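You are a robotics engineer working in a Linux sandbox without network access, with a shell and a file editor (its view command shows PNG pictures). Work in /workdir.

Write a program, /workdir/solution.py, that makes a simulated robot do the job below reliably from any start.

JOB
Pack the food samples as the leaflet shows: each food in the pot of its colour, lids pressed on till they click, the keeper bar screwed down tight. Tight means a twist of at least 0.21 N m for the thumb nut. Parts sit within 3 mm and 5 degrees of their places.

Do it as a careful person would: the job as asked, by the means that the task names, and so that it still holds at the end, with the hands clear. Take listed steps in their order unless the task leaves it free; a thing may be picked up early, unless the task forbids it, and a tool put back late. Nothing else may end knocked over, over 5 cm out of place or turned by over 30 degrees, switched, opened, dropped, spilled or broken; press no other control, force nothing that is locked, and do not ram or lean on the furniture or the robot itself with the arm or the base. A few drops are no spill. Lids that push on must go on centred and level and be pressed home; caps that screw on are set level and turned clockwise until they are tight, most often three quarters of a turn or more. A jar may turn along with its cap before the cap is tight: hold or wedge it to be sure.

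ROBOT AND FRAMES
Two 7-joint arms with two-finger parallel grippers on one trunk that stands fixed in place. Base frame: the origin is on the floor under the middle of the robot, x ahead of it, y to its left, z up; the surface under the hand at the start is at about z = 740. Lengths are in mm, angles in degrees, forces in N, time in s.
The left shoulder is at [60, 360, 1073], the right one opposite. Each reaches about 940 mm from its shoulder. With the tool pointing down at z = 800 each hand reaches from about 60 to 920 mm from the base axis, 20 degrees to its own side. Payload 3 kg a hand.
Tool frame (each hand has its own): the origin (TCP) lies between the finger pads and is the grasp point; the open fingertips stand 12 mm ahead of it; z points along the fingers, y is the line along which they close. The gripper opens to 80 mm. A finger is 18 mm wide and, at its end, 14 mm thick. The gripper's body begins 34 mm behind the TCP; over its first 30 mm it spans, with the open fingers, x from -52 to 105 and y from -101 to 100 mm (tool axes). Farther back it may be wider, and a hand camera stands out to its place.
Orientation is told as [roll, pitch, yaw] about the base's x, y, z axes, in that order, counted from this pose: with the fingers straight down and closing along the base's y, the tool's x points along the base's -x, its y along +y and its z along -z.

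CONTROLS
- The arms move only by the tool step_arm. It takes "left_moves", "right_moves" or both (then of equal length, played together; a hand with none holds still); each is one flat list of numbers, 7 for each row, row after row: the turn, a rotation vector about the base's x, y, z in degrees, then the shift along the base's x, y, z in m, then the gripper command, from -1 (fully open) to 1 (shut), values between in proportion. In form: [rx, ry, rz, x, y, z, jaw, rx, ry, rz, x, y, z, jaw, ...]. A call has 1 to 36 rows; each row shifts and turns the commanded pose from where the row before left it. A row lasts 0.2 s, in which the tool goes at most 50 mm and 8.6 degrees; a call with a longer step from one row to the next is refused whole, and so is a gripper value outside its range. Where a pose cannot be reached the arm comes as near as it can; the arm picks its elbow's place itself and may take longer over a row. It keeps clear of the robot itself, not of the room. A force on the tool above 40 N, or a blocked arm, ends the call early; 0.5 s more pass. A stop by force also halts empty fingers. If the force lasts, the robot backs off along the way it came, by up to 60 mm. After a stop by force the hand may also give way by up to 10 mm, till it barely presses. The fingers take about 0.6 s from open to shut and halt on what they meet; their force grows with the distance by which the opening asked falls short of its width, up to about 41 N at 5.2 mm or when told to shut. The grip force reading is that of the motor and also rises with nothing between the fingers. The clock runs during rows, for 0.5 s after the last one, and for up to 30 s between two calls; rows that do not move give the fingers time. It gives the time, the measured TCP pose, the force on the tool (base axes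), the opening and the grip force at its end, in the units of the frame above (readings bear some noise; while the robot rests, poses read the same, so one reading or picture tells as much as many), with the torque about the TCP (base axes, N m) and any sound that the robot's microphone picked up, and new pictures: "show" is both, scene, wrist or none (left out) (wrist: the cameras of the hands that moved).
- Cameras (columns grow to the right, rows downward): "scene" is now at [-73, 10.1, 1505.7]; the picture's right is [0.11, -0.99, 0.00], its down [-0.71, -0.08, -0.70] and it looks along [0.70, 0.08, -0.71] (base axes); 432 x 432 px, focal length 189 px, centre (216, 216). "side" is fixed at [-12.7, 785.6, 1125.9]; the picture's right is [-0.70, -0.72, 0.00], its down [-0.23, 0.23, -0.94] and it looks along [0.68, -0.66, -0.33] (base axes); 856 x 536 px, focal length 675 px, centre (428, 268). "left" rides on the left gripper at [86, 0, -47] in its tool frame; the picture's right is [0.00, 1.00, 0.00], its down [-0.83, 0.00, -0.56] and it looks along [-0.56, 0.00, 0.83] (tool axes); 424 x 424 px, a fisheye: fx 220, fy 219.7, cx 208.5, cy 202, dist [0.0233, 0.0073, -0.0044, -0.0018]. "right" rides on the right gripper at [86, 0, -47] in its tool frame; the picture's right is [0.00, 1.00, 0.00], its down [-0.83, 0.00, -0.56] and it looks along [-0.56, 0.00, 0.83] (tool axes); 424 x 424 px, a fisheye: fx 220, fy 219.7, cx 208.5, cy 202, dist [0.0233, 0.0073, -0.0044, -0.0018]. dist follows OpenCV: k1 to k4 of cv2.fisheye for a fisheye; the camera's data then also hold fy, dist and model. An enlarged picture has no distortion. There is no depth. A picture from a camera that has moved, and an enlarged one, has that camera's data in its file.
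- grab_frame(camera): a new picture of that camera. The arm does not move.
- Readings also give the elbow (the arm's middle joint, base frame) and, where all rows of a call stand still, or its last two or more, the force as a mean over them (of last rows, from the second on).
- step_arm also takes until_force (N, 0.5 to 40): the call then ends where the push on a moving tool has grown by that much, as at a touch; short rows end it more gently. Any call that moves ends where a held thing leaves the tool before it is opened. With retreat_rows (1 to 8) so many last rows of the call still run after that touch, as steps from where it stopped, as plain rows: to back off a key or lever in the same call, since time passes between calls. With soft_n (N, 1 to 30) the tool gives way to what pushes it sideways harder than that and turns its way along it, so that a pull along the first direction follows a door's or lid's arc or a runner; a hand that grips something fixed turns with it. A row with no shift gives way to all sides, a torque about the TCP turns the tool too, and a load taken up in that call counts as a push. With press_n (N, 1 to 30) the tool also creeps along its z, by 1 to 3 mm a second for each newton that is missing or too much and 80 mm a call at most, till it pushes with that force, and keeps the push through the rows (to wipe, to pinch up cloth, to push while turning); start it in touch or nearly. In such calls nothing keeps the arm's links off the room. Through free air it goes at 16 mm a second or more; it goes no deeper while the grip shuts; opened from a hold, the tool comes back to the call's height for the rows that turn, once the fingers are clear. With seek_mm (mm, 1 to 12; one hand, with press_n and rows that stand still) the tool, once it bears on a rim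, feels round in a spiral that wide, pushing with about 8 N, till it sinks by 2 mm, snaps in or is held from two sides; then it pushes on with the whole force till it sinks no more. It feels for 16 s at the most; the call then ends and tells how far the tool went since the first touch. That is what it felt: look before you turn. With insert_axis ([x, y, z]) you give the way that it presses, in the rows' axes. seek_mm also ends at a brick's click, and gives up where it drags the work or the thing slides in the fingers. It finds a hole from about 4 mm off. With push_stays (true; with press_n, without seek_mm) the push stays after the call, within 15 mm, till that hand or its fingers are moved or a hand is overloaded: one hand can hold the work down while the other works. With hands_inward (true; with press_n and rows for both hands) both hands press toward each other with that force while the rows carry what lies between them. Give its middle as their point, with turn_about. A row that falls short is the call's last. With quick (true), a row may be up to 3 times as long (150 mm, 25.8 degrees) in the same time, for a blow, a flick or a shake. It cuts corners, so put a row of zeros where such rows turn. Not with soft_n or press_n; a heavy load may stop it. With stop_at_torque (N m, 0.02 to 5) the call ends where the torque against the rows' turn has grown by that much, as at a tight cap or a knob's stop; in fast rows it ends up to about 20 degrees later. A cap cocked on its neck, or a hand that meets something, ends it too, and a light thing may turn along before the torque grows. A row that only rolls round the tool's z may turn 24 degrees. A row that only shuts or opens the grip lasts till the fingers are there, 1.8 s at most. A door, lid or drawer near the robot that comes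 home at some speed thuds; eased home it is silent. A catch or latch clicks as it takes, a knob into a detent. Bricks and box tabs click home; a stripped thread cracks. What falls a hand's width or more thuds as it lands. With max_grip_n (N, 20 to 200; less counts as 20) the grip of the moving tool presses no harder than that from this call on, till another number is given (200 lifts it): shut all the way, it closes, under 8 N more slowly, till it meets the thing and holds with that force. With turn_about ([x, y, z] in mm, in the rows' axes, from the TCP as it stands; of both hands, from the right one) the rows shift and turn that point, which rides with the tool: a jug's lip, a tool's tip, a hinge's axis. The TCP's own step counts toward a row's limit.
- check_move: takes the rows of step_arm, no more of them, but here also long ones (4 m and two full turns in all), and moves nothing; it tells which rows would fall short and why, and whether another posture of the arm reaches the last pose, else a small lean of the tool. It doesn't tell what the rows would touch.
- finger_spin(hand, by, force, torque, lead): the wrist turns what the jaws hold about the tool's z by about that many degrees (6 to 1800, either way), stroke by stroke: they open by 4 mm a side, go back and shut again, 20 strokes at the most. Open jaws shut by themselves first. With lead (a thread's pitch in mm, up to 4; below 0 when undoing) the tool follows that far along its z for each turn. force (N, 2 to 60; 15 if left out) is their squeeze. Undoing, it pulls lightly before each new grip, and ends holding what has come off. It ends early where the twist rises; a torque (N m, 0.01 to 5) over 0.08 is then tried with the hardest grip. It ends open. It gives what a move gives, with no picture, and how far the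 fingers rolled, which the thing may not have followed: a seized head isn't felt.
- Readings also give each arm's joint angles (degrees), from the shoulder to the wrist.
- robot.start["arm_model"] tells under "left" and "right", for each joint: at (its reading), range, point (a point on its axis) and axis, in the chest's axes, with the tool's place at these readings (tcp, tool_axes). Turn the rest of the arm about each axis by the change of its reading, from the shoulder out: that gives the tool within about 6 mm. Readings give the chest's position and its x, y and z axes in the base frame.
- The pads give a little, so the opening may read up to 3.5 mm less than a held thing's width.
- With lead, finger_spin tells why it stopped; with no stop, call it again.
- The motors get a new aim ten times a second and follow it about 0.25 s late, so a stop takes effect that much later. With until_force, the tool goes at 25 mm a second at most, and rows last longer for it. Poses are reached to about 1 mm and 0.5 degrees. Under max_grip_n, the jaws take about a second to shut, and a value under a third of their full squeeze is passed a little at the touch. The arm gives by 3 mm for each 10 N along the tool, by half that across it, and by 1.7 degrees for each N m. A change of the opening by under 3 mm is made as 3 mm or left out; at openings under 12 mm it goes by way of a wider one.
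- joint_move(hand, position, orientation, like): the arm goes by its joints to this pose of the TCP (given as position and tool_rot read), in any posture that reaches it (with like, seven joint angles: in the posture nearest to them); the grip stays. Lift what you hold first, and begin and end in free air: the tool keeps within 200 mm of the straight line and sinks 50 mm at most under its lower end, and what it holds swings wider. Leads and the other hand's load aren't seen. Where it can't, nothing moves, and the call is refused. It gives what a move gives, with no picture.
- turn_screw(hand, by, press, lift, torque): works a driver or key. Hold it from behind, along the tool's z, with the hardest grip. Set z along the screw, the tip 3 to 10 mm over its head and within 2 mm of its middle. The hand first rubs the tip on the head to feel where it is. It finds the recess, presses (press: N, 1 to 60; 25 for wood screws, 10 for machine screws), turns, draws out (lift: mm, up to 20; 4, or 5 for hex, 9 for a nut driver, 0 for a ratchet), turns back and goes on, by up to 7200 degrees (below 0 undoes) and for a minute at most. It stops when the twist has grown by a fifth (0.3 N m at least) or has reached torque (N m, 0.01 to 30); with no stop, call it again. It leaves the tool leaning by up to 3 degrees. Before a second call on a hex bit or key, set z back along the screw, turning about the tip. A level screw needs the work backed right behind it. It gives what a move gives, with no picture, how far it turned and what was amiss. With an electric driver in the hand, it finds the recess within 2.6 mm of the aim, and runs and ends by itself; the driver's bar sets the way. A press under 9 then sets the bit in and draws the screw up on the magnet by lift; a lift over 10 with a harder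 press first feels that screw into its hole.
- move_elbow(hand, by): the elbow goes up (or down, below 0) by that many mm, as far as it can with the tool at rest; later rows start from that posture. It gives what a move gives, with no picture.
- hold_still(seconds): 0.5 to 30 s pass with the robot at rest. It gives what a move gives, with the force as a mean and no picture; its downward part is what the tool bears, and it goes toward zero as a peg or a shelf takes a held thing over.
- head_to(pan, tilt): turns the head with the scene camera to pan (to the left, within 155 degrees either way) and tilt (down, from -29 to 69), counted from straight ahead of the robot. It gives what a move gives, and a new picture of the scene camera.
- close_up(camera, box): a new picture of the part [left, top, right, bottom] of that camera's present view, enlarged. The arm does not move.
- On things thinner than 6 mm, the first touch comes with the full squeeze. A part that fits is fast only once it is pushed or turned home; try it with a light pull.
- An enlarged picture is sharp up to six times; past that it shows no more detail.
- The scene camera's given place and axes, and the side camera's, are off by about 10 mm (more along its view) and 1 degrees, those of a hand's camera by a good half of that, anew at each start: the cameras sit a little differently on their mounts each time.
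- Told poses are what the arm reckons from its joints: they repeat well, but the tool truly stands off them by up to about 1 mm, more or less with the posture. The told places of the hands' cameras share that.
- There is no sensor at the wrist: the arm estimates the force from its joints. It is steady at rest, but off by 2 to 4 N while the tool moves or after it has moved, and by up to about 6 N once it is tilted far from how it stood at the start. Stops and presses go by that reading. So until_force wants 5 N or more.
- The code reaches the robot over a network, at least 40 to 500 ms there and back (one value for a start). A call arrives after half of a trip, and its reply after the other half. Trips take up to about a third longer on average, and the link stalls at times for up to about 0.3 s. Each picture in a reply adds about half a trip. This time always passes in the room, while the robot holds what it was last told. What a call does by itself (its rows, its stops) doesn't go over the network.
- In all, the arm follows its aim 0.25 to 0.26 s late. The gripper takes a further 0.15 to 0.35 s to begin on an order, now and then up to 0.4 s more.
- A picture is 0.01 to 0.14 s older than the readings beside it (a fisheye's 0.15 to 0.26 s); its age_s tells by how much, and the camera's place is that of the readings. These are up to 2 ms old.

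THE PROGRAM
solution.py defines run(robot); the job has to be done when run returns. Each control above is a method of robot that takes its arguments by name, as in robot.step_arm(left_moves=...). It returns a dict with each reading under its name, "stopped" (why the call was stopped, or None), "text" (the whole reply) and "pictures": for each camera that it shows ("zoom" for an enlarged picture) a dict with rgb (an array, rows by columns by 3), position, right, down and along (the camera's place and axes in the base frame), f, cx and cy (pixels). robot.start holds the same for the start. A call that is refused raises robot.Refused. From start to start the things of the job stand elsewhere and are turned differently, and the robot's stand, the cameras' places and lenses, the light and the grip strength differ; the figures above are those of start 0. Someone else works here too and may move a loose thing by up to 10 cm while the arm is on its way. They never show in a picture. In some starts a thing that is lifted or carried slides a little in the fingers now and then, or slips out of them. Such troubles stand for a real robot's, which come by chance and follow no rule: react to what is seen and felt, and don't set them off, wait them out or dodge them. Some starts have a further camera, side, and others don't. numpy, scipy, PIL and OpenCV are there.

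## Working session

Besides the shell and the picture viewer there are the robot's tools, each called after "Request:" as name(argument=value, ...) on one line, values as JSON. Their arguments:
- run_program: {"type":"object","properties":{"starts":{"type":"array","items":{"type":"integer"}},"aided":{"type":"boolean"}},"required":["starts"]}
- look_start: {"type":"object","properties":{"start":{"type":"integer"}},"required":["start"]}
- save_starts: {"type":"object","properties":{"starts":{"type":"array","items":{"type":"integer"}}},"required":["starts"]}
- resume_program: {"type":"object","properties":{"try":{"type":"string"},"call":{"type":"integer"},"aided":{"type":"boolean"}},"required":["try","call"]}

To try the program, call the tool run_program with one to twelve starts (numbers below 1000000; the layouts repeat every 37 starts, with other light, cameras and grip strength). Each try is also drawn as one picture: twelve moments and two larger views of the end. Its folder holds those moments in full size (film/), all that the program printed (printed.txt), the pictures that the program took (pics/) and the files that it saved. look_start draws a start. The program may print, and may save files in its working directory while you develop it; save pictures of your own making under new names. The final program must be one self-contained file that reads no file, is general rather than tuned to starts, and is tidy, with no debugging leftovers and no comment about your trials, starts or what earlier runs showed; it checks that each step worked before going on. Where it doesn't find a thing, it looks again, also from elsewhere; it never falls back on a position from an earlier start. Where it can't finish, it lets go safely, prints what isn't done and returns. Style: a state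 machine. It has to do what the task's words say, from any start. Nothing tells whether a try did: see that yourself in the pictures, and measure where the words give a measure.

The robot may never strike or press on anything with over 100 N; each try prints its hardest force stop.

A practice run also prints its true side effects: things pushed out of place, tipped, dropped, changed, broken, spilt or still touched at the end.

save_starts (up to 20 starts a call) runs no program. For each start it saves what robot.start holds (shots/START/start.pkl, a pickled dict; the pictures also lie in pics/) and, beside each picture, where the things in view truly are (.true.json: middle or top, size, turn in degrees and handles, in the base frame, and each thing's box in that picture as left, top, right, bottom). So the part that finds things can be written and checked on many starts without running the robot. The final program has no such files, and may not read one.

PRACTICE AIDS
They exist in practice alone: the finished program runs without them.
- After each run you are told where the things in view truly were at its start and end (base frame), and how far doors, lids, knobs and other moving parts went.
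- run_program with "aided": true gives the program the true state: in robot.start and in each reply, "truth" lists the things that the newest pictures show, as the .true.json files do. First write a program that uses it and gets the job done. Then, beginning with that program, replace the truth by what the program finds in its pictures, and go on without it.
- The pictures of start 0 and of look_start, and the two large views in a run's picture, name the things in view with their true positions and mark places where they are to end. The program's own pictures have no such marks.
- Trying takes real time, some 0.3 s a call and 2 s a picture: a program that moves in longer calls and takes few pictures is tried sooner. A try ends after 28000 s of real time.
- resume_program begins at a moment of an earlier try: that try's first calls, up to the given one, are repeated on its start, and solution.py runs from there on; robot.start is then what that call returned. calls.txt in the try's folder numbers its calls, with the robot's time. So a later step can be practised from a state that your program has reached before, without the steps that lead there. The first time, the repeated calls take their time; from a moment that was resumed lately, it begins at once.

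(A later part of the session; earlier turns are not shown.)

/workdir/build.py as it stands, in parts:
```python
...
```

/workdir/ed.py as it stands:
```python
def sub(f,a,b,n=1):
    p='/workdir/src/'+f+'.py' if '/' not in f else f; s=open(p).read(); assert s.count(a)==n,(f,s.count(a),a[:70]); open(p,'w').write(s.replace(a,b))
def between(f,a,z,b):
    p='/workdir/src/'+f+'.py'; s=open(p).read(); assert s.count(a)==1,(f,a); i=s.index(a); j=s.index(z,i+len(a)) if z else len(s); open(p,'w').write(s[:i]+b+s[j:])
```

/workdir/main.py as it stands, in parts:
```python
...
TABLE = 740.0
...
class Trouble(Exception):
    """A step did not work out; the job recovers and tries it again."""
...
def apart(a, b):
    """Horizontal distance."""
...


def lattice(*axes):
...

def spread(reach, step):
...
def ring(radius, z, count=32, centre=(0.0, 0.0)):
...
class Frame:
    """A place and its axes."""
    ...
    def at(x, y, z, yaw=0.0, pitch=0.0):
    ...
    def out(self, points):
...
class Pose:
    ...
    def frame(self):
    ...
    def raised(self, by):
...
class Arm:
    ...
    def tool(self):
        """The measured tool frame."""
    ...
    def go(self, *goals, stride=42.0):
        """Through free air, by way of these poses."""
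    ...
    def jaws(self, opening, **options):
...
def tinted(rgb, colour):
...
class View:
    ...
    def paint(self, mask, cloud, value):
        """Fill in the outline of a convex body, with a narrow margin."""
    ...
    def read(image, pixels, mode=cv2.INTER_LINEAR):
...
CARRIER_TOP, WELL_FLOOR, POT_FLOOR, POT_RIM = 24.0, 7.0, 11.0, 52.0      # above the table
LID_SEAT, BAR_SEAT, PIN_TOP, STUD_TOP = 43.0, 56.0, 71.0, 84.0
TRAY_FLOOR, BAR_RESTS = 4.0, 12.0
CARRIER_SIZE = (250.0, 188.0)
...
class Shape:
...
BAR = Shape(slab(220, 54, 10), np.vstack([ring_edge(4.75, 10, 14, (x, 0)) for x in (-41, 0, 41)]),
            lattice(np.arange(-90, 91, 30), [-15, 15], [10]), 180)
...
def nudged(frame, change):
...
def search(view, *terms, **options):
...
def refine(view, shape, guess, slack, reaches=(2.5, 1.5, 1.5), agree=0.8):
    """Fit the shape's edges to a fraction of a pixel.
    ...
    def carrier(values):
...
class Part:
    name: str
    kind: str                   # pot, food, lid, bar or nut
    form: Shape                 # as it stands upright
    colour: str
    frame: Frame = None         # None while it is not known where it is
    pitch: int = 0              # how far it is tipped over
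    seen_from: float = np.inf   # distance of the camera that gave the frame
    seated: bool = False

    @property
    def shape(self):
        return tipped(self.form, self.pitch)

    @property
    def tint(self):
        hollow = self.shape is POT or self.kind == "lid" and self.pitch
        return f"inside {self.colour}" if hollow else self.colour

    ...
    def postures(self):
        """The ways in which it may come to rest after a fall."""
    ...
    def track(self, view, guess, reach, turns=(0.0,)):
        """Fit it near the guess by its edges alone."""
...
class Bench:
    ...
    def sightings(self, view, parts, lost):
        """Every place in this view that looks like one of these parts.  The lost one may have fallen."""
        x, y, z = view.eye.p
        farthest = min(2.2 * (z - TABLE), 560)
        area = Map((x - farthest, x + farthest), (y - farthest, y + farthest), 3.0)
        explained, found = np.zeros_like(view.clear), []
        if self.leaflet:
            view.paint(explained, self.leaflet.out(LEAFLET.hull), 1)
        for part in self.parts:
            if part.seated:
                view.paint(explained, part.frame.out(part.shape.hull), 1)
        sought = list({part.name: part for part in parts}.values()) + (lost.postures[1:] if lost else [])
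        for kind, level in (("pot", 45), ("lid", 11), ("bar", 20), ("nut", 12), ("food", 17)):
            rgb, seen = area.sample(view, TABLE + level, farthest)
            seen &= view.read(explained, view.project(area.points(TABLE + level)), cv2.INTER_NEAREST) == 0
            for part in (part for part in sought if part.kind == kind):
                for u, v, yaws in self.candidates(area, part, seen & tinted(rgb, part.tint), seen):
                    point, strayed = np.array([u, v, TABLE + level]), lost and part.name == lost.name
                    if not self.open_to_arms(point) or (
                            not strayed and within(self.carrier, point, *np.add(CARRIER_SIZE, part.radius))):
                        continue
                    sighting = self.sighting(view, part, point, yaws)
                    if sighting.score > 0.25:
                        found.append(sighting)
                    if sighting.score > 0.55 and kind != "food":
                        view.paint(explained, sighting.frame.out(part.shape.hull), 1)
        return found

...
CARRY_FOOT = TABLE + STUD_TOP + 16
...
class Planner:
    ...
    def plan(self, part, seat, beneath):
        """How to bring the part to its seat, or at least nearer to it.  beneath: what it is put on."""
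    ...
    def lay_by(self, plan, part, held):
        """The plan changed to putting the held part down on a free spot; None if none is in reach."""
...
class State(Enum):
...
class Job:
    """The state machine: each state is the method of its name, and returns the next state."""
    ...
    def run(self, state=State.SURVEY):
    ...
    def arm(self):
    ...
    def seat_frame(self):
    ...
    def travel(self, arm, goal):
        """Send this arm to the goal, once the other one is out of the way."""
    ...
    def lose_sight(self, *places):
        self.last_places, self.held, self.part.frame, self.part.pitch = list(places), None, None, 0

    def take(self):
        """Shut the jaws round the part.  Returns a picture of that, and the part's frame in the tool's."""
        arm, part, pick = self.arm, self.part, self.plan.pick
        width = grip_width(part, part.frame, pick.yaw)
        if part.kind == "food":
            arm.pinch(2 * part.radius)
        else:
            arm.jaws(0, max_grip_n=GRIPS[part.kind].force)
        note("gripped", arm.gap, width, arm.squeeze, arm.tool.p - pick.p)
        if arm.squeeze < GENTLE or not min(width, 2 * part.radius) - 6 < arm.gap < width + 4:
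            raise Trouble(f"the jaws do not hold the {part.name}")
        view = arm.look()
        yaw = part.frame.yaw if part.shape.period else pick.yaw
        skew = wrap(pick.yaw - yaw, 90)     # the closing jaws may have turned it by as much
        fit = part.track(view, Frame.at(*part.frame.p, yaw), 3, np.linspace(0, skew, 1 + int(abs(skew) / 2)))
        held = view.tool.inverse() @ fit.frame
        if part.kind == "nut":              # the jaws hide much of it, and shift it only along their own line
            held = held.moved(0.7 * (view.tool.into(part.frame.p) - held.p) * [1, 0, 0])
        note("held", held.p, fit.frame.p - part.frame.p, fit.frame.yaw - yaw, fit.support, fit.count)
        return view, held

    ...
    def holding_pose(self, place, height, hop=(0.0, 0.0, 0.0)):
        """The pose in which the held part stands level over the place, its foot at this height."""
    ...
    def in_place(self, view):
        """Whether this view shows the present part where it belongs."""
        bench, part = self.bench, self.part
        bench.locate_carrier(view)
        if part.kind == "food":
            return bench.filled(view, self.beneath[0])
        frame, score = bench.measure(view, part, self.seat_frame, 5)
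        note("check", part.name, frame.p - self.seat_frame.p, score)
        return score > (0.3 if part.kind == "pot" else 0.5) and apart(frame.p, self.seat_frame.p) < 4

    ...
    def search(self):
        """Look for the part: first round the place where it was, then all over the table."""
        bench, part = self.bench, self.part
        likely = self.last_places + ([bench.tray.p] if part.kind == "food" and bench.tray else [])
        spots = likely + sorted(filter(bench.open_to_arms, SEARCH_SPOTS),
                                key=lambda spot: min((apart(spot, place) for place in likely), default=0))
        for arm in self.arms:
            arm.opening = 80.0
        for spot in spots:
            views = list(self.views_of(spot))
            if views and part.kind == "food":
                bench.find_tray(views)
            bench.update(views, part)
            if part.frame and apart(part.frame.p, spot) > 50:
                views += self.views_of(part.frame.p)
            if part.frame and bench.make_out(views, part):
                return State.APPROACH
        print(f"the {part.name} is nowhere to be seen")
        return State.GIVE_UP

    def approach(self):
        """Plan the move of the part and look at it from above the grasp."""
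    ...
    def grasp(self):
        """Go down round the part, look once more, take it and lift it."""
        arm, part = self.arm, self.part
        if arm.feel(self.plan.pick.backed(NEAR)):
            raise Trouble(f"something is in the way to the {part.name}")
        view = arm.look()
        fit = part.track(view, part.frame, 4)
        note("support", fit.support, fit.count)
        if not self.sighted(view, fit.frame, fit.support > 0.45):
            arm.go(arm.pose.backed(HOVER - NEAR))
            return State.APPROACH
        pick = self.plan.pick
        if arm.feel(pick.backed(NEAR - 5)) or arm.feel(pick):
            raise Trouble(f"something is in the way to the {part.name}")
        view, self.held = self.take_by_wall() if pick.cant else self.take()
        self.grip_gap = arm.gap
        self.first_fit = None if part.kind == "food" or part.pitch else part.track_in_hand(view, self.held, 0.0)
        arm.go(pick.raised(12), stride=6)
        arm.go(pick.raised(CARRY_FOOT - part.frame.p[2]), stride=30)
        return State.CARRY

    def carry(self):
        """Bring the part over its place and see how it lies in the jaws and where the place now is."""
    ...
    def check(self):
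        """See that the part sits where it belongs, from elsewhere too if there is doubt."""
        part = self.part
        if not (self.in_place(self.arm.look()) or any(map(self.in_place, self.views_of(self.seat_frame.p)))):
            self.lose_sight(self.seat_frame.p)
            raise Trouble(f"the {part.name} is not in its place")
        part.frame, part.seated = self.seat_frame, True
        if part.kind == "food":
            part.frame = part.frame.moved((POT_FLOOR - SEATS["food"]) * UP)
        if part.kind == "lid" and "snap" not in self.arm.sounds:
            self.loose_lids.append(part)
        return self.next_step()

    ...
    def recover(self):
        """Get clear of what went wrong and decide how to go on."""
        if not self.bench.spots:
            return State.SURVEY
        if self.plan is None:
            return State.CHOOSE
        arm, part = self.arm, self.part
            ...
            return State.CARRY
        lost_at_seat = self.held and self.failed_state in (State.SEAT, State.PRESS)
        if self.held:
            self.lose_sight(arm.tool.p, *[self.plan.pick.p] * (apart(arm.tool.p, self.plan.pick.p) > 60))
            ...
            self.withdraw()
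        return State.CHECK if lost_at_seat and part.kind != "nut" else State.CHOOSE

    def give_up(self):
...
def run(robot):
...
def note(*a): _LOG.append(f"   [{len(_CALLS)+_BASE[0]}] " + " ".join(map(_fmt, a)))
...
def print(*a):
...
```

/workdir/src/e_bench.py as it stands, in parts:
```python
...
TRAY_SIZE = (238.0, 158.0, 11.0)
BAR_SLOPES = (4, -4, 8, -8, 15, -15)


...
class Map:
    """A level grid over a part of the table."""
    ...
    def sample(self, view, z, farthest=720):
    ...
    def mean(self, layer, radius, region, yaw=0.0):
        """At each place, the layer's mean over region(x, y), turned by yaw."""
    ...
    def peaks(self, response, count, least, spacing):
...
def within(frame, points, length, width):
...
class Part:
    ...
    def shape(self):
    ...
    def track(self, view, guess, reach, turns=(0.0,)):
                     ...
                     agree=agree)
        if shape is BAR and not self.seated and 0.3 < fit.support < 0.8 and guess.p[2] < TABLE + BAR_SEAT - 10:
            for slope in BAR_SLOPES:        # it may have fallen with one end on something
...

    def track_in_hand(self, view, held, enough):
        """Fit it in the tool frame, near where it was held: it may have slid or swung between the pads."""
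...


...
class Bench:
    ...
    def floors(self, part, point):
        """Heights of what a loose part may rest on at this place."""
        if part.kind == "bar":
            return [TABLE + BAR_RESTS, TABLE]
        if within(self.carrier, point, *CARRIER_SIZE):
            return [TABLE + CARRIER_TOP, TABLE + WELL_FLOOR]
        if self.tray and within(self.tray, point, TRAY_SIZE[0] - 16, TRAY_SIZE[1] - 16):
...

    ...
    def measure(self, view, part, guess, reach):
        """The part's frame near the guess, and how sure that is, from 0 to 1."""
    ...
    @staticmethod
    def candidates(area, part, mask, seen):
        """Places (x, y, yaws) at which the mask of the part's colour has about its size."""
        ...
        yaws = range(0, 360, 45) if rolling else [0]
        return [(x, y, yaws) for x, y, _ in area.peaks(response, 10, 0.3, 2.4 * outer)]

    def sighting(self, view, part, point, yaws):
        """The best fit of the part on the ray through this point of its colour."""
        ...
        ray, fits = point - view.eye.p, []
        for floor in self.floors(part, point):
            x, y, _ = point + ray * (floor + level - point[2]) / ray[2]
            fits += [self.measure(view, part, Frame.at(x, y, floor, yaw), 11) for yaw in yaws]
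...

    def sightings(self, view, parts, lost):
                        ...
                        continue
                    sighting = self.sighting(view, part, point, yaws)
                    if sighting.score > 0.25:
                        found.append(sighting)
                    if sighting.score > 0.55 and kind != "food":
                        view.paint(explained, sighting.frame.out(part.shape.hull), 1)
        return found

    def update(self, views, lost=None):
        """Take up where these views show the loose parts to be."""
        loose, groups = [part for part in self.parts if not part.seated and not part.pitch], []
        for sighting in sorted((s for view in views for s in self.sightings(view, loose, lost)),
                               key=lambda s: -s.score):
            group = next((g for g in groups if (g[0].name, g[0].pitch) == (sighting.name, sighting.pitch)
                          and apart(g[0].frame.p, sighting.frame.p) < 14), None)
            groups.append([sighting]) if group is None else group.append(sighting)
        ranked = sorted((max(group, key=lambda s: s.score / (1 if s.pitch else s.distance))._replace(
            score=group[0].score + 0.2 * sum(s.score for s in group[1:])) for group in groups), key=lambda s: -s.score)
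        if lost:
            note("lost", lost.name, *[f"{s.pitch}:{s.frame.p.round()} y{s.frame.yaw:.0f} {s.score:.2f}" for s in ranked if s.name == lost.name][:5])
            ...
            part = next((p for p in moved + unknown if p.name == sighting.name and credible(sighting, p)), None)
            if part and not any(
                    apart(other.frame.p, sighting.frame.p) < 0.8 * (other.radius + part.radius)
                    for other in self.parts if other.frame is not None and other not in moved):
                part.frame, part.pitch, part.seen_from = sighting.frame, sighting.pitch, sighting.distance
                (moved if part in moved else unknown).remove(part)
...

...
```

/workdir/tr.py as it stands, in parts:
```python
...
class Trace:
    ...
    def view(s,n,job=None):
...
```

Request:
run_program(starts=[192])

```text
start 192: the program ran to its end; ended at 1205 s after 660 calls; force stops 0; side effects: none; picture: runs/062_start192/film.png
truly, at the start (base frame, mm): sample carrier middle [594.0, 112.0, 782.0], turned -98.0 degrees; white sample pot middle [806.0, 472.0, 762.0], turned 102.0 degrees; rice ball middle [429.0, -262.0, 756.0], turned -82.0 degrees; brown sample pot middle [637.0, 300.0, 762.0], turned 177.0 degrees; chicken bite middle [506.0, -198.0, 755.0], turned -68.0 degrees; orange sample pot middle [798.0, 356.0, 762.0], turned -160.0 degrees; carrot round middle [444.0, -119.0, 755.0], turned -96.0 degrees; yellow sample pot middle [485.0, 352.0, 762.0], turned 53.0 degrees; small corn round middle [436.0, -190.0, 754.0], turned -89.0 degrees; green sample pot middle [476.0, 456.0, 762.0], turned 108.0 degrees; chayote cube middle [513.0, -126.0, 755.0], turned -75.0 degrees; red sample pot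 middle [757.0, 565.0, 762.0], turned -69.0 degrees; watermelon cube middle [498.0, -269.0, 755.0], turned -61.0 degrees; keeper bar middle [639.0, -202.0, 757.0], turned -96.0 degrees; pot lid middle [475.0, 576.0, 747.0], turned -166.0 degrees; pot lid middle [424.0, 99.0, 747.0], turned -136.0 degrees
truly, at the end (base frame, mm): sample carrier middle [594.0, 111.0, 782.0], turned -98.0 degrees; white sample pot middle [650.0, 185.0, 769.0], turned 111.0 degrees; rice ball middle [647.0, 186.0, 763.0], turned -90.0 degrees; brown sample pot middle [640.0, 104.0, 770.0], turned 163.0 degrees; chicken bite middle [637.0, 103.0, 763.0], turned -97.0 degrees; orange sample pot middle [627.0, 24.0, 769.0], turned -164.0 degrees; carrot round middle [628.0, 24.0, 762.0], turned -90.0 degrees; yellow sample pot middle [561.0, 198.0, 769.0], turned 27.0 degrees; small corn round middle [559.0, 197.0, 761.0], turned -94.0 degrees; green sample pot middle [548.0, 117.0, 769.0], turned 104.0 degrees; chayote cube middle [548.0, 117.0, 762.0], turned -11.0 degrees; red sample pot middle [537.0, 36.0, 769.0], turned -90.0 degrees; watermelon cube middle [536.0, 36.0, 762.0], turned -97.0 degrees; keeper bar middle [594.0, 111.0, 801.0], turned -99.0 degrees; pot lid middle [561.0, 198.0, 789.0], turned 139.0 degrees; pot lid middle [627.0, 24.0, 790.0], turned -135.0 degrees
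seat: the brown pot does not come to rest in its place
carry: the right hand has lost what it held
the thumb nut is tight at 0.43 N m
```

```bash
cd /workdir; cat > e3.py <<'E'
from ed import *
s=open('src/e_bench.py').read()
a=s.index('        if shape is BAR and not self.seated'); b=s.index('    def track_in_hand')
s=s[:a]+'''        perched = shape is BAR or self.kind != "food" and guess.p[2] > TABLE + TRAY_FLOOR
        if perched and not self.seated and 0.25 < fit.support < 0.8:        # after a fall, it may lie askew
            for tilt in BAR_TILTS if shape is BAR else ROUND_TILTS:
                rough = nudged(Frame.at(*fit.frame.p, fit.frame.yaw), np.array([0, 0, 0, *tilt]))
                rough = search(view, shape, rough, reach + 4, spread(2 * bool(shape.period), 2), spread(6, 6), blur=1.5)
                askew = refine(view, shape, rough, (5, 5, 4, 5, 5, 8 * bool(shape.period)), (4, 2.5, 1.5), agree)
                if askew.support > max(fit.support + 0.05, 0.75) and askew.frame.p[2] > TABLE + TRAY_FLOOR:
                    fit = askew
        return fit

'''+s[b:]
open('src/e_bench.py','w').write(s)
sub('e_bench','BAR_SLOPES = (4, -4, 8, -8, 15, -15)\n','BAR_TILTS, ROUND_TILTS = lattice([0], spread(24, 6), [0]), np.vstack([np.zeros(3), ring(15, 0, 6)])\n')
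sub('e_bench','''        if part.kind == "bar":
            return [TABLE + BAR_RESTS, TABLE]
        if within(self.carrier, point, *CARRIER_SIZE):
''','''        if part.kind == "bar":
            return [TABLE + BAR_RESTS, TABLE] + [TABLE + CARRIER_TOP] * (apart(point, self.carrier.p) < 250)
        if within(self.carrier, point, *CARRIER_SIZE):
''')
sub('e_bench','''    def sighting(self, view, part, point, yaws):''','''    def sighting(self, view, part, point, yaws, floors):''')
sub('e_bench','''        for floor in self.floors(part, point):
            x, y''','''        for floor in floors:
            x, y''')
sub('e_bench','''self.sighting(view, part, point, yaws)
''','''self.sighting(view, part, point, yaws, self.floors(part, point))
''')
sub('e_bench','''                        view.paint(explained, sighting.frame.out(part.shape.hull), 1)
        return found
''','''                        view.paint(explained, sighting.frame.out(part.shape.hull), 1)
        return found + (self.sightings_on_load(view, lost) if lost and lost.kind in PERCHES else [])

    def sightings_on_load(self, view, part):
        """Likewise for a part that may have fallen onto what is packed already."""
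        (x, y, _), floors = self.carrier.p, TABLE + np.array(PERCHES[part.kind])
        area, level = Map((x - 280, x + 280), (y - 280, y + 280), 3.0), floors.mean() + part.height
        rgb, seen = area.sample(view, level, 450)
        mask = seen & tinted(rgb, part.tint)
        found = [self.sighting(view, part, np.array([u, v, level]), yaws, floors)
                 for u, v, yaws in self.candidates(area, part, mask, seen, crowded=True)
                 if within(self.carrier, [u, v, level], *CARRIER_SIZE)]
        return [sighting for sighting in found if sighting.score > 0.25]
''')
sub('e_bench','''    def candidates(area, part, mask, seen):''','''    def candidates(area, part, mask, seen, crowded=False):''')
sub('e_bench','''area.peaks(response, 10, 0.3, 2.4 * outer)]''','''area.peaks(response, 10, 0.3, (0.5 if crowded else 2.4) * outer)]''')
sub('e_bench','''BAR_TILTS, ROUND''','''PERCHES = {"lid": (LID_SEAT, POT_RIM, BAR_SEAT), "bar": (BAR_SEAT, PIN_TOP, STUD_TOP), "nut": (BAR_SEAT, BAR_SEAT + 10)}
BAR_TILTS, ROUND''')
sub('e_bench','''            if part and not any(
                    apart(other.frame.p, sighting.frame.p) < 0.8 * (other.radius + part.radius)
                    for other''','''            if part and not any(
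                    apart(other.frame.p, sighting.frame.p) < 0.8 * (other.radius + part.radius)
                    and sighting.frame.p[2] < max(other.frame.p[2] + 0.7 * other.height, TABLE + LID_SEAT - 6)
                    for other''')
sub('g_job','''bench.measure(view, part, self.seat_frame, 5)''','''bench.measure(view, replace(part, seated=True), self.seat_frame, 5)''')
sub('g_job','''            self.lose_sight(self.seat_frame.p)
''','''            self.lose_sight(self.seat_frame.p, self.plan.pick.p)
''')
sub('g_job','''        lost_at_seat = self.held and self.failed_state in (State.SEAT, State.PRESS)
''','''        lost_at_seat = self.held and apart(arm.tool.out(self.held.p), self.seat_frame.p) < 25
''')
sub('g_job','''        arm.go(pick.raised(CARRY_FOOT - part.frame.p[2]), stride=30)
''','''        arm.go(pick.raised(CARRY_FOOT - part.frame.out(part.shape.hull)[:, 2].min()), stride=30)
        if part.frame.axes[2, 2] < np.cos(np.radians(3)):      # it lay askew: it is put down and taken anew
            self.plan = self.planner.lay_by(self.plan, part, self.held) or self.plan
''')
E
python3 e3.py; grep -n "CHOOSE\|!!" runs/062_start192/log.txt | tail -16; sed -n 495,502p runs/061_start192/calls.txt; cat x12.py
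```

```text
180:[224] CHOOSE ('food', 'white') t=399
198:[244] CHOOSE ('food', 'red') t=438
217:[263] CHOOSE ('food', 'green') t=473
236:[284] CHOOSE ('food', 'yellow') t=512
254:[303] CHOOSE ('lid', 'orange') t=544
281:[332] CHOOSE ('lid', 'brown') t=584
306:[359] CHOOSE ('lid', 'white') t=624
331:[386] CHOOSE ('lid', 'red') t=664
359:[415] CHOOSE ('lid', 'green') t=706
385:[443] CHOOSE ('lid', 'yellow') t=747
413:[472] CHOOSE ('bar', None) t=792
435:[498] CHOOSE ('nut', None) t=833
447:   [509] !! carry: the right hand has lost what it held
449:[513] CHOOSE ('nut', None) t=856
500:   [657] !! the thumb nut is tight at 0.43 N m
501:[657] CHOOSE  t=1198
495 832.2 s step_arm
496 833.7 s hold_still
497 834.9 s step_arm
498 836.1 s step_arm
499 837.4 s step_arm
500 839.4 s step_arm
501 840.4 s step_arm
502 842.6 s step_arm
def experiment(j,s):
    a=j.arms[1]; p=j.part; cant,gap=33,46
    def wall(f):
        q=Pose(np.zeros(3),a.bearing(f.p)-90,0,cant)
        rim=f.p+45*UP-19.5*turn(q.yaw)[:,1]
        return replace(q,p=rim-q.frame.out([0,gap/2-2.5,FINGERTIP-8]))
    q=wall(p.frame); a.opening=gap
    note('wall',q,a.reaches(q,11),clearance(q,gap,j.bench.obstacles(p)))
    j.travel(a,q.backed(HOVER)); v=a.look(); note('m',*j.bench.measure(v,p,p.frame,8)[::-1][:1],j.bench.measure(v,p,p.frame,8)[0].p)
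    a.feel(q.backed(NEAR)); v=a.look(); f=p.track(v,p.frame,4); note('t',f.frame.p,f.support); q=wall(f.frame)
    note(a.feel(q),a.tool.p-q.p,np.array(a.reading('joint angles'))); a.look()
    a.jaws(0,max_grip_n=25); note('grip',a.gap,a.squeeze,np.array(a.reading('wrist_force'))); a.look()
    a.go(q.raised(12),stride=6); a.go(q.raised(100),stride=30); a.look()
    g=Pose(np.array([730.,342,740+140]),q.yaw); j.move(a,g); a.look(); note(a.gap)
    a.feel(g.at_height(740+55)); a.sink(16,1.5,until_force=6); note('down',a.tool.p,np.array(a.reading('wrist_force'))); a.look(); a.jaws(20); a.look(); a.go(a.pose.backed(100),stride=10); a.look()
```

```bash
cd /workdir; cat > x13.py <<'E'
def experiment(j,s):
    Job.inspect=lambda self: State.DONE
    j.todo=j.todo[:1]; j.part=j.bench.bar; p=j.part.frame.p; j.plan=j.plan._replace(arm=j.arms[0]); j.lose_sight(j.arms[0].tool.p,p); j.run(State.SEARCH)
E
python3 build.py 062_start192 472 CHOOSE x13.py
```

```text
/workdir/runs/062_start192 (472, 'CHOOSE')
```

Request:
resume_program(try="runs/061_start192", call=499)

```text
start 192: the program ran to its end; ended at 932 s after 50 calls; force stops 0; side effects: none; picture: runs/063_start192/film.png
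truly, at the start (base frame, mm): sample carrier middle [594.0, 112.0, 782.0], turned -98.0 degrees; white sample pot middle [806.0, 472.0, 762.0], turned 102.0 degrees; rice ball middle [429.0, -262.0, 756.0], turned -82.0 degrees; brown sample pot middle [637.0, 300.0, 762.0], turned 177.0 degrees; chicken bite middle [506.0, -198.0, 755.0], turned -68.0 degrees; orange sample pot middle [798.0, 356.0, 762.0], turned -160.0 degrees; carrot round middle [444.0, -119.0, 755.0], turned -96.0 degrees; yellow sample pot middle [485.0, 352.0, 762.0], turned 53.0 degrees; small corn round middle [436.0, -190.0, 754.0], turned -89.0 degrees; green sample pot middle [476.0, 456.0, 762.0], turned 108.0 degrees; chayote cube middle [513.0, -126.0, 755.0], turned -75.0 degrees; red sample pot middle [757.0, 565.0, 762.0], turned -69.0 degrees; watermelon cube middle [498.0, -269.0, 755.0], turned -61.0 degrees; keeper bar middle [639.0, -202.0, 757.0], turned -96.0 degrees; pot lid middle [475.0, 576.0, 747.0], turned -166.0 degrees; pot lid middle [424.0, 99.0, 747.0], turned -136.0 degrees
truly, at the end (base frame, mm): sample carrier middle [594.0, 112.0, 782.0], turned -98.0 degrees; white sample pot middle [650.0, 186.0, 769.0], turned 103.0 degrees; rice ball middle [645.0, 186.0, 763.0], turned -89.0 degrees; brown sample pot middle [639.0, 106.0, 769.0], turned 179.0 degrees; chicken bite middle [638.0, 106.0, 762.0], turned -86.0 degrees; orange sample pot middle [629.0, 25.0, 769.0], turned -154.0 degrees; carrot round middle [629.0, 26.0, 762.0], turned -81.0 degrees; yellow sample pot middle [559.0, 199.0, 769.0], turned 29.0 degrees; small corn round middle [559.0, 198.0, 761.0], turned -92.0 degrees; green sample pot middle [549.0, 118.0, 769.0], turned 106.0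 degrees; chayote cube middle [548.0, 118.0, 762.0], turned -7.0 degrees; red sample pot middle [538.0, 36.0, 769.0], turned -91.0 degrees; watermelon cube middle [535.0, 36.0, 762.0], turned -98.0 degrees; keeper bar middle [595.0, 112.0, 801.0], turned -98.0 degrees; pot lid middle [559.0, 199.0, 790.0], turned 141.0 degrees; pot lid middle [629.0, 25.0, 790.0], turned -134.0 degrees
```

```bash
cd /workdir; cut -c1-220 $(ls -d runs/* | tail -1)/log.txt | head -70
```

```text
[472] SEARCH  t=0
   [478] lost keeper bar 0:[595. 107. 823.] y82 1.17 0:[598. 157. 824.] y87 0.48 0:[626. 139. 811.] y63 0.42 0:[604.  59. 796.] y63 0.33
   [478] make out keeper bar 3 0:[595. 107. 823.] y82 0.386 0:[595. 107. 823.] y-98 0.380
[478] APPROACH  t=848
   [478] plan keeper bar 0 right 6.93 <[595. 107. 838.] y82 l0> <[595. 111. 812.] y82 l0> None
   [480] score 0.99
   [480] sight keeper bar [594.53 106.91 823.04] [-0.09  0.27  0.07] 81.74 True
[480] GRASP  t=869
   [482] support 0.97 98
   [482] sight keeper bar [594.61 106.87 823.04] [ 0.08 -0.04 -0.01] 81.80 True
   [485] gripped 53.70 54.00 41.40 [ 0.09  0.63 -0.04]
   [486] held [ 4.92  0.23 15.47] [-0.91 -4.22  0.  ] 0.71 0.17 83
[488] CARRY  t=882
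   [490] in hand [ 3.15 -0.86 -3.51] 0.94 0.27 0.27 82 53.70
[490] SET_DOWN  t=886
   [492] << step_arm stopped in row 7 (right hand): the force on the tool changed by as much as was asked; the commanded pose now lies on the row's line, as far along as the tool got
   [492] set down 3.15 [-0.9 -1.5  1.4]
   [493] released [-0.6 -1.1  0.9] 69.80 
[495] APPROACH  t=896
   [495] plan keeper bar 0 right 5.87 <[410. 182. 756.] y82 l0> <[595. 111. 812.] y82 l0> None
   [497] score 0.79
   [497] sight keeper bar [410.56 187.77 740.  ] [-0.  0.  0.] 81.02 True
[497] GRASP  t=898
   [499] support 1.00 98
   [499] sight keeper bar [410.37 187.89 740.  ] [-0.19  0.12  0.  ] 81.05 True
   [502] gripped 53.80 54.00 40.90 [ 0.03 -0.09  0.  ]
   [503] held [-0.37  0.67 15.5 ] [-0.55  0.37  0.  ] -0.04 0.90 84
[505] CARRY  t=912
   [507] in hand [ 0.27 -0.43  0.04] 0.02 1.00 0.98 84 53.80
   [507] carrier 4 [-0.31  1.07  0.  ] -0.27 0.82 174
[507] SEAT  t=914
   [512] hop [0. 0. 0.] -4.80 [ 0.01 -0.58] [0.3 0.4 0. ]
   [516] hop [0. 0. 0.] -4.50 [0.21 0.22] [ 0.7 -0.9  0.1]
   [518] << step_arm stopped in row 4 (right hand): the force on the tool changed by as much as was asked; the commanded pose now lies on the row's line, as far along as the tool got
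   [518] down -0.00 [0.3 0.5 1.8]
   [519] released [0.2 0.2 2. ] 62.80 
[521] CHECK  t=930
   [522] carrier 4 [-0.25  0.16  0.  ] 0.09 0.67 651
   [522] check keeper bar [ 1.04 -0.15  0.  ] 0.92
[522] CHOOSE  t=932
[522] INSPECT  t=932
```

```bash
cd /workdir; cat > e4.py <<'E'
from ed import *
sub('e_bench','''        if perched and not self.seated and 0.25 < fit.support < 0.8:        # after a fall, it may lie askew
''','''        if self.strayed and perched and not self.seated and 0.2 < fit.support < 0.8:        # it may lie askew
''')
sub('e_bench','''    seated: bool = False
''','''    seated: bool = False
    strayed: bool = False       # it has been out of sight, and may have fallen
''')
sub('e_bench','''        sought = list({part.name: part for part in parts}.values()) + (lost.postures[1:] if lost else [])
''','''        sought = list({part.name: part for part in sorted(parts, key=lambda part: part.strayed)}.values())
        sought += lost.postures[1:] if lost else []
''')
sub('e_bench','''point, strayed = np.array([u, v, TABLE + level]), lost and part.name == lost.name''','''point, missed = np.array([u, v, TABLE + level]), lost and part.name == lost.name''')
sub('e_bench','''not strayed and within''','''not missed and within''')
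sub('g_job','''        self.last_places, self.held, self.part.frame, self.part.pitch = list(places), None, None, 0
''','''        self.last_places, self.held = list(places), None
        self.part.frame, self.part.pitch, self.part.strayed = None, 0, True
''')
sub('g_job','''        fit = part.track(view, Frame.at(*part.frame.p, yaw), 3, np.linspace(0, skew, 1 + int(abs(skew) / 2)))
''','''        guess = part.frame @ Frame.at(0, 0, 0, yaw - part.frame.yaw)
        fit = part.track(view, guess, 3, np.linspace(0, skew, 1 + int(abs(skew) / 2)))
''')
E
python3 e4.py; cat > xdrop.py <<'E'
def drops(j,s,offsets):
    Job.inspect=lambda self: State.DONE
    j.todo=j.todo[:len(offsets)]; todo=dict(zip(j.todo,offsets)); carry=Job.carry
    def c(self):
        if not self.plan.stop and todo.get(self.todo[0]) is not None:
            o=todo.pop(self.todo[0]); place=self.seat_frame@Frame.at(*o,0); note('DROP at',place.p,o)
            self.travel(self.arm,self.holding_pose(place,CARRY_FOOT-TABLE)); self.arm.jaws(self.arm.gap+10); self.arm.jaws(0)
            raise Trouble('dropped')
        return carry(self)
    Job.carry=c; j.run(s)
E
(cat xdrop.py; echo "def experiment(j,s): drops(j,s,[(-12,8),(41,0),(3,2),(-10,45),(60,5),(20,-22),(30,40),(30,10)])") > x14.py; python3 build.py 062_start192 303 CHOOSE x14.py
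```

```text
/workdir/runs/062_start192 (303, 'CHOOSE')
```

Request:
resume_program(try="runs/062_start192", call=303)

```text
start 192: the program ran to its end; ended at 901 s after 195 calls; force stops 0; side effects: none; picture: runs/064_start192/film.png
truly, at the start (base frame, mm): sample carrier middle [594.0, 112.0, 782.0], turned -98.0 degrees; white sample pot middle [806.0, 472.0, 762.0], turned 102.0 degrees; rice ball middle [429.0, -262.0, 756.0], turned -82.0 degrees; brown sample pot middle [637.0, 300.0, 762.0], turned 177.0 degrees; chicken bite middle [506.0, -198.0, 755.0], turned -68.0 degrees; orange sample pot middle [798.0, 356.0, 762.0], turned -160.0 degrees; carrot round middle [444.0, -119.0, 755.0], turned -96.0 degrees; yellow sample pot middle [485.0, 352.0, 762.0], turned 53.0 degrees; small corn round middle [436.0, -190.0, 754.0], turned -89.0 degrees; green sample pot middle [476.0, 456.0, 762.0], turned 108.0 degrees; chayote cube middle [513.0, -126.0, 755.0], turned -75.0 degrees; red sample pot middle [757.0, 565.0, 762.0], turned -69.0 degrees; watermelon cube middle [498.0, -269.0, 755.0], turned -61.0 degrees; keeper bar middle [639.0, -202.0, 757.0], turned -96.0 degrees; pot lid middle [475.0, 576.0, 747.0], turned -166.0 degrees; pot lid middle [424.0, 99.0, 747.0], turned -136.0 degrees
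truly, at the end (base frame, mm): sample carrier middle [594.0, 112.0, 782.0], turned -98.0 degrees; white sample pot middle [651.0, 186.0, 769.0], turned 110.0 degrees; rice ball middle [648.0, 187.0, 763.0], turned -90.0 degrees; brown sample pot middle [640.0, 105.0, 769.0], turned 167.0 degrees; chicken bite middle [639.0, 104.0, 762.0], turned -93.0 degrees; orange sample pot middle [629.0, 24.0, 769.0], turned -166.0 degrees; carrot round middle [630.0, 24.0, 762.0], turned -91.0 degrees; yellow sample pot middle [559.0, 200.0, 769.0], turned 30.0 degrees; small corn round middle [558.0, 199.0, 761.0], turned -92.0 degrees; green sample pot middle [549.0, 118.0, 769.0], turned 106.0 degrees; chayote cube middle [549.0, 118.0, 762.0], turned -8.0 degrees; red sample pot middle [537.0, 37.0, 769.0], turned -91.0 degrees; watermelon cube middle [536.0, 37.0, 762.0], turned -98.0 degrees; keeper bar middle [639.0, -202.0, 757.0], turned -96.0 degrees; pot lid middle [475.0, 576.0, 747.0], turned -166.0 degrees; pot lid middle [708.0, 81.0, 759.0], turned 91.0 degrees
carry: dropped
check: the lid is not in its place
carry: dropped
seat: something is in the way of the lid
seat: something is in the way of the lid
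seat: something is in the way of the lid
seat: something is in the way of the lid
seat: something is in the way of the lid
seat: something is in the way of the lid
seat: something is in the way of the lid
seat: something is in the way of the lid
not done: brown lid, white lid, red lid, green lid, yellow lid, bar, nut
```

```bash
cd /workdir; grep "DROP\|!!\|lost \|make out\|CHOOSE\|plan\| held " $(ls -d runs/* | tail -1)/log.txt | cut -c1-200 | head -90
```

```text
[303] CHOOSE ('lid', 'orange') t=0
   [303] plan lid 0 left 0.32 <[424.  98. 755.] y-30 l0> <[629.  24. 798.] y-28 l0> None
   [311] held [-0.27 -0.4  14.5 ] [ 0.21 -0.79  0.  ] 0.00 0.77 83
   [313] DROP at [638.87  34.88 783.  ] (-12, 8)
   [316] !! carry: dropped
   [327] !! check: the lid is not in its place
[327] CHOOSE ('lid', 'orange') t=584
   [327] plan lid 0 left 0.70 <[398. 205. 755.] y-30 l0> <[629.  24. 798.] y-28 l0> None
   [335] held [-1.24 -0.43 15.2 ] [ 0.84 -0.84  0.  ] 0.00 0.77 83
[354] CHOOSE ('lid', 'brown') t=624
   [354] plan lid 0 left 3.65 <[586. 377. 755.] y-30 l0> <[639. 106. 798.] y-28 l0> None
   [362] held [-2.11 -0.11 14.9 ] [ 0.89 -0.85  0.  ] 0.00 0.78 82
   [364] DROP at [633.94  65.21 783.  ] (41, 0)
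   [367] !! carry: dropped
[371] CHOOSE ('lid', 'brown') t=655
   [371] plan lid 0 left 3.66 <[699. 397. 755.] y-30 l0> <[639. 106. 798.] y-28 l0> None
   [379] held [-1.14 -0.34 15.2 ] [ 1.24 -0.45  0.  ] 0.00 0.77 83
   [384] !! seat: something is in the way of the lid
   [393] plan lid 0 left 3.77 <[698. 406. 755.] y-0 l0> <[639. 105. 798.] y12 l0> None
   [401] held [-0.56 -0.15 14.2 ] [ 0.42 -1.03  0.  ] 0.00 0.78 82
   [406] !! seat: something is in the way of the lid
   [411] !! seat: something is in the way of the lid
   [420] plan lid 0 left 6.41 <[698. 406. 755.] y-0 l0> <[640. 105. 798.] y-168 l0> None
   [428] held [-0.58 -0.1  14.8 ] [1.08 0.19 0.  ] 0.00 0.78 83
   [433] !! seat: something is in the way of the lid
   [438] !! seat: something is in the way of the lid
   [447] plan lid 0 left 7.20 <[699. 405. 755.] y-0 l0> <[640. 105. 798.] y-208 l0> None
   [455] held [-1.92 -0.26 14.  ] [0.89 0.09 0.  ] 0.00 0.79 82
   [460] !! seat: something is in the way of the lid
   [466] !! seat: something is in the way of the lid
   [475] plan lid 0 left 14.57 <[699. 406. 755.] y-60 l0> <[640. 105. 798.] y-58 l0> None
   [483] held [-1.12 -0.25 15.5 ] [ 0.61 -1.22  0.  ] 0.00 0.79 84
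   [488] !! seat: something is in the way of the lid
   [488] !! not done: brown lid, white lid, red lid, green lid, yellow lid, bar, nut
```

```bash
cd /workdir; cat > e5.py <<'E'
from ed import *
sub('g_job','''        lost_at_seat = self.held and apart(arm.tool.out(self.held.p), self.seat_frame.p) < 25
''','''        fallen = self.held or self.failed_state is State.CHECK
        over_seat = self.held and apart(arm.tool.out(self.held.p), self.seat_frame.p) < 25
''')
sub('g_job','''        return State.CHECK if lost_at_seat and part.kind != "nut" else State.CHOOSE
''','''        if over_seat and part.kind != "nut":
            return State.CHECK
        return State.SEARCH if fallen and not part.frame else State.CHOOSE
''')
sub('g_job','''        print(f"the {part.name} is nowhere to be seen")
        return State.GIVE_UP
''','''        print(f"the {part.name} is nowhere to be seen")
        others = part.kind == "lid" and any(lid.frame and not lid.seated for lid in bench.lids)
        return State.CHOOSE if others else State.GIVE_UP
''')
E
python3 e5.py; python3 build.py 062_start192 303 CHOOSE x14.py
```

```text
/workdir/runs/062_start192 (303, 'CHOOSE')
```

Request:
resume_program(try="runs/062_start192", call=303)

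```text
start 192: the program ran to its end; ended at 1439 s after 388 calls; force stops 0; side effects: none; picture: runs/065_start192/film.png
truly, at the start (base frame, mm): sample carrier middle [594.0, 112.0, 782.0], turned -98.0 degrees; white sample pot middle [806.0, 472.0, 762.0], turned 102.0 degrees; rice ball middle [429.0, -262.0, 756.0], turned -82.0 degrees; brown sample pot middle [637.0, 300.0, 762.0], turned 177.0 degrees; chicken bite middle [506.0, -198.0, 755.0], turned -68.0 degrees; orange sample pot middle [798.0, 356.0, 762.0], turned -160.0 degrees; carrot round middle [444.0, -119.0, 755.0], turned -96.0 degrees; yellow sample pot middle [485.0, 352.0, 762.0], turned 53.0 degrees; small corn round middle [436.0, -190.0, 754.0], turned -89.0 degrees; green sample pot middle [476.0, 456.0, 762.0], turned 108.0 degrees; chayote cube middle [513.0, -126.0, 755.0], turned -75.0 degrees; red sample pot middle [757.0, 565.0, 762.0], turned -69.0 degrees; watermelon cube middle [498.0, -269.0, 755.0], turned -61.0 degrees; keeper bar middle [639.0, -202.0, 757.0], turned -96.0 degrees; pot lid middle [475.0, 576.0, 747.0], turned -166.0 degrees; pot lid middle [424.0, 99.0, 747.0], turned -136.0 degrees
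truly, at the end (base frame, mm): sample carrier middle [592.0, 118.0, 782.0], turned -96.0 degrees; white sample pot middle [646.0, 194.0, 769.0], turned 133.0 degrees; rice ball middle [650.0, 200.0, 763.0], turned -27.0 degrees; brown sample pot middle [638.0, 112.0, 769.0], turned 165.0 degrees; chicken bite middle [636.0, 111.0, 762.0], turned -96.0 degrees; orange sample pot middle [630.0, 31.0, 769.0], turned -159.0 degrees; carrot round middle [630.0, 31.0, 762.0], turned -83.0 degrees; yellow sample pot middle [554.0, 204.0, 769.0], turned 32.0 degrees; small corn round middle [553.0, 203.0, 761.0], turned -90.0 degrees; green sample pot middle [547.0, 122.0, 769.0], turned 107.0 degrees; chayote cube middle [546.0, 122.0, 762.0], turned -6.0 degrees; red sample pot middle [537.0, 43.0, 769.0], turned -85.0 degrees; watermelon cube middle [536.0, 42.0, 762.0], turned -92.0 degrees; keeper bar middle [639.0, -202.0, 757.0], turned -96.0 degrees; pot lid middle [475.0, 576.0, 747.0], turned -166.0 degrees; pot lid middle [630.0, 31.0, 790.0], turned 122.0 degrees
carry: dropped
check: the lid is not in its place
carry: dropped
carry: dropped
check: the lid is not in its place
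grasp: the jaws do not hold the lid
approach: the lid is not where it was
carry: the carrier has been moved
carry: dropped
seat: the lid does not come to rest in its place
seat: the lid does not come to rest in its place
seat: the lid does not come to rest in its place
seat: the lid does not come to rest in its place
press: the lid does not click
seat: the lid does not come to rest in its place
carry: held like this, the lid cannot be put in its place
carry: held like this, the lid cannot be put in its place
not done: red lid, green lid, yellow lid, bar, nut
```

```bash
cd /workdir; grep "DROP\|!!\|lost \|make out\|CHOOSE\|plan\| held " $(ls -d runs/* | tail -1)/log.txt | cut -c1-200 | head -90
```

```text
[303] CHOOSE ('lid', 'orange') t=0
   [303] plan lid 0 left 0.32 <[424.  98. 755.] y-30 l0> <[629.  24. 798.] y-28 l0> None
   [311] held [-1.59 -0.12 14.89] [ 0.76 -1.51  0.  ] 0.00 0.78 82
   [313] DROP at [638.87  34.88 783.  ] (-12, 8)
   [316] !! carry: dropped
   [327] !! check: the lid is not in its place
   [333] lost lid 0:[738.  99. 740.] y-0 1.37 0:[585. 379. 740.] y-0 0.53 180:[738.  99. 740.] y-0 0.47 0:[699. 400. 740.] y-0 0.44 180:[585. 379. 740.] y-0 0.35
   [339] make out lid 6 0:[738.  99. 740.] y-0 0.331 90:[720. 103. 740.] y-16 0.007 90:[726. 102. 740.] y166 0.005 180:[740.  99. 740.] y-0 0.091
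   [339] plan lid 0 left 5.84 <[738.  99. 755.] y-30 l0> <[629.  24. 798.] y-28 l0> None
   [347] held [-0.05 -0.28 15.6 ] [ 0.47 -0.16  0.  ] 0.00 0.76 84
[367] CHOOSE ('lid', 'brown') t=654
   [367] plan lid 0 left 3.39 <[398. 205. 755.] y-30 l0> <[639. 106. 798.] y-28 l0> None
   [375] held [-0.96 -0.21 14.7 ] [ 0.5  -1.09  0.  ] 0.00 0.77 83
   [377] DROP at [634.05  64.97 783.  ] (41, 0)
   [380] !! carry: dropped
   [390] lost lid 0:[634.  71. 795.] y0 2.01 0:[630.  25. 783.] y-0 1.33 0:[585. 378. 740.] y-0 0.68 0:[699. 400. 740.] y-0 0.49 180:[585. 379. 740.] y-0 0.34
   [390] make out lid 3 0:[634.  71. 795.] y0 0.237 90:[617.  72. 796.] y-12 0.005 90:[621.  71. 795.] y176 0.004 180:[637.  68. 795.] y0 0.048
   [390] plan lid 0 left 21.42 <[634.  71. 810.] y-60 l0> <[639. 106. 798.] y-28 l0> None
   [398] held [ 0.67 -0.51 15.15] [-0.72 -0.42 -0.14] -0.40 0.83 83
   [407] plan lid 0 left 9.00 <[729.  21. 755.] y-45 l0> <[639. 106. 798.] y-28 l0> None
   [415] held [-1.56 -0.09 15.3 ] [ 0.99 -0.82  0.  ] 0.00 0.78 83
[432] CHOOSE ('lid', 'white') t=791
   [432] plan lid 0 left 0.91 <[586. 377. 755.] y0 l0> <[651. 187. 798.] y23 l0> None
   [440] held [-0.65 -0.19 15.2 ] [ 0.34 -0.16  0.  ] -0.00 0.78 83
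   [442] DROP at [652.29 183.62 783.  ] (3, 2)
   [445] !! carry: dropped
   [456] !! check: the lid is not in its place
   [462] lost lid 0:[631.  24. 783.] y-0 1.52 0:[699. 398. 740.] y-0 1.35 0:[640. 105. 783.] y-0 1.24 0:[654. 159. 783.] y-5 1.17 180:[699. 398. 740.] y-0 0.58
   [462] make out lid 3 0:[654. 160. 783.] y-5 0.107 90:[638. 162. 788.] y-12 0.006 90:[638. 163. 788.] y-177 0.003 180:[655. 161. 784.] y-5 0.007
   [462] plan lid 0 left 17.95 <[654. 160. 798.] y-110 l0> <[651. 187. 798.] y-108 l0> None
   [469] !! grasp: the jaws do not hold the lid
[472] CHOOSE ('lid', 'white') t=891
   [472] plan lid 0 left 19.01 <[654. 164. 802.] y70 l0> <[651. 187. 798.] y32 l0> None
   [474] !! approach: the lid is not where it was
[474] CHOOSE ('lid', 'white') t=916
   [474] plan lid 0 left 1.13 <[699. 397. 755.] y15 l0> <[651. 187. 798.] y22 l0> None
   [482] held [ 0.07  0.01 14.8 ] [0.42 0.5  0.  ] -0.00 0.78 82
   [486] !! carry: the carrier has been moved
[504] CHOOSE ('lid', 'red') t=961
   [504] plan lid 0 left 0.67 <[390. 463. 755.] y15 l0> <[539.  39. 798.] y15 l0> None
   [512] held [-0.34 -0.04 15.6 ] [ 1.3 -0.4  0. ] -0.00 0.79 84
   [514] DROP at [584.61  45.04 783.  ] (-10, 45)
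   [518] !! carry: dropped
   [528] lost lid 0:[646. 194. 783.] y-0 1.37 0:[638. 112. 783.] y-0 1.35 0:[630.  31. 784.] y-0 1.33 90:[703. 162. 740.] y174 0.41
   [538] lost lid 0:[474. 576. 740.] y-0 1.38 180:[475. 577. 740.] y-0 0.48
   [545] lost lid 0:[646. 194. 783.] y-0 1.34 0:[631.  31. 783.] y0 1.32 0:[636. 112. 785.] y0 1.19 90:[702. 166. 740.] y165 0.51 90:[552.  13. 764.] y-114 0.25
   [552] lost lid 0:[652. 193. 780.] y-0 2.43 0:[475. 577. 740.] y-0 1.32 180:[474. 577. 740.] y-0 0.47 0:[633.  30. 783.] y-0 0.39 90:[655. 155. 740.] y-114 0.32
   [559] lost lid 0:[475. 577. 740.] y-0 1.40 90:[454. 582. 740.] y-21 0.29
   [566] lost lid 0:[647. 194. 783.] y0 1.93 0:[633.  29. 782.] y-0 1.12 0:[638. 112. 783.] y-0 0.91 0:[620. 112. 792.] y-0 0.47
   [572] lost lid 0:[630.  31. 783.] y-0 1.58 0:[565.  31. 781.] y-7 1.20 0:[638. 115. 783.] y-0 0.84 180:[567.  29. 778.] y0 0.83 0:[645. 196. 783.] y-0 0.61
   [578] make out lid 4 0:[565.  31. 781.] y-7 0.194 90:[551.  22. 789.] y12 0.002 90:[551.  22. 789.] y-170 0.001 180:[565.  31. 781.] y-7 0.010
   [578] plan lid 0 right 14.60 <[565.  31. 796.] y-7 l0> <[539.  39. 798.] y35 l0> None
   [588] held [ 7.91 -0.09  9.31] [-8.12  1.05  5.95] 0.00 0.84 38
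   [614] !! seat: the lid does not come to rest in its place
   [625] !! seat: the lid does not come to rest in its place
   [636] !! seat: the lid does not come to rest in its place
   [648] !! seat: the lid does not come to rest in its place
   [667] !! press: the lid does not click
   [678] !! seat: the lid does not come to rest in its place
   [683] !! carry: held like this, the lid cannot be put in its place
   [684] !! carry: held like this, the lid cannot be put in its place
   [684] !! not done: red lid, green lid, yellow lid, bar, nut
```

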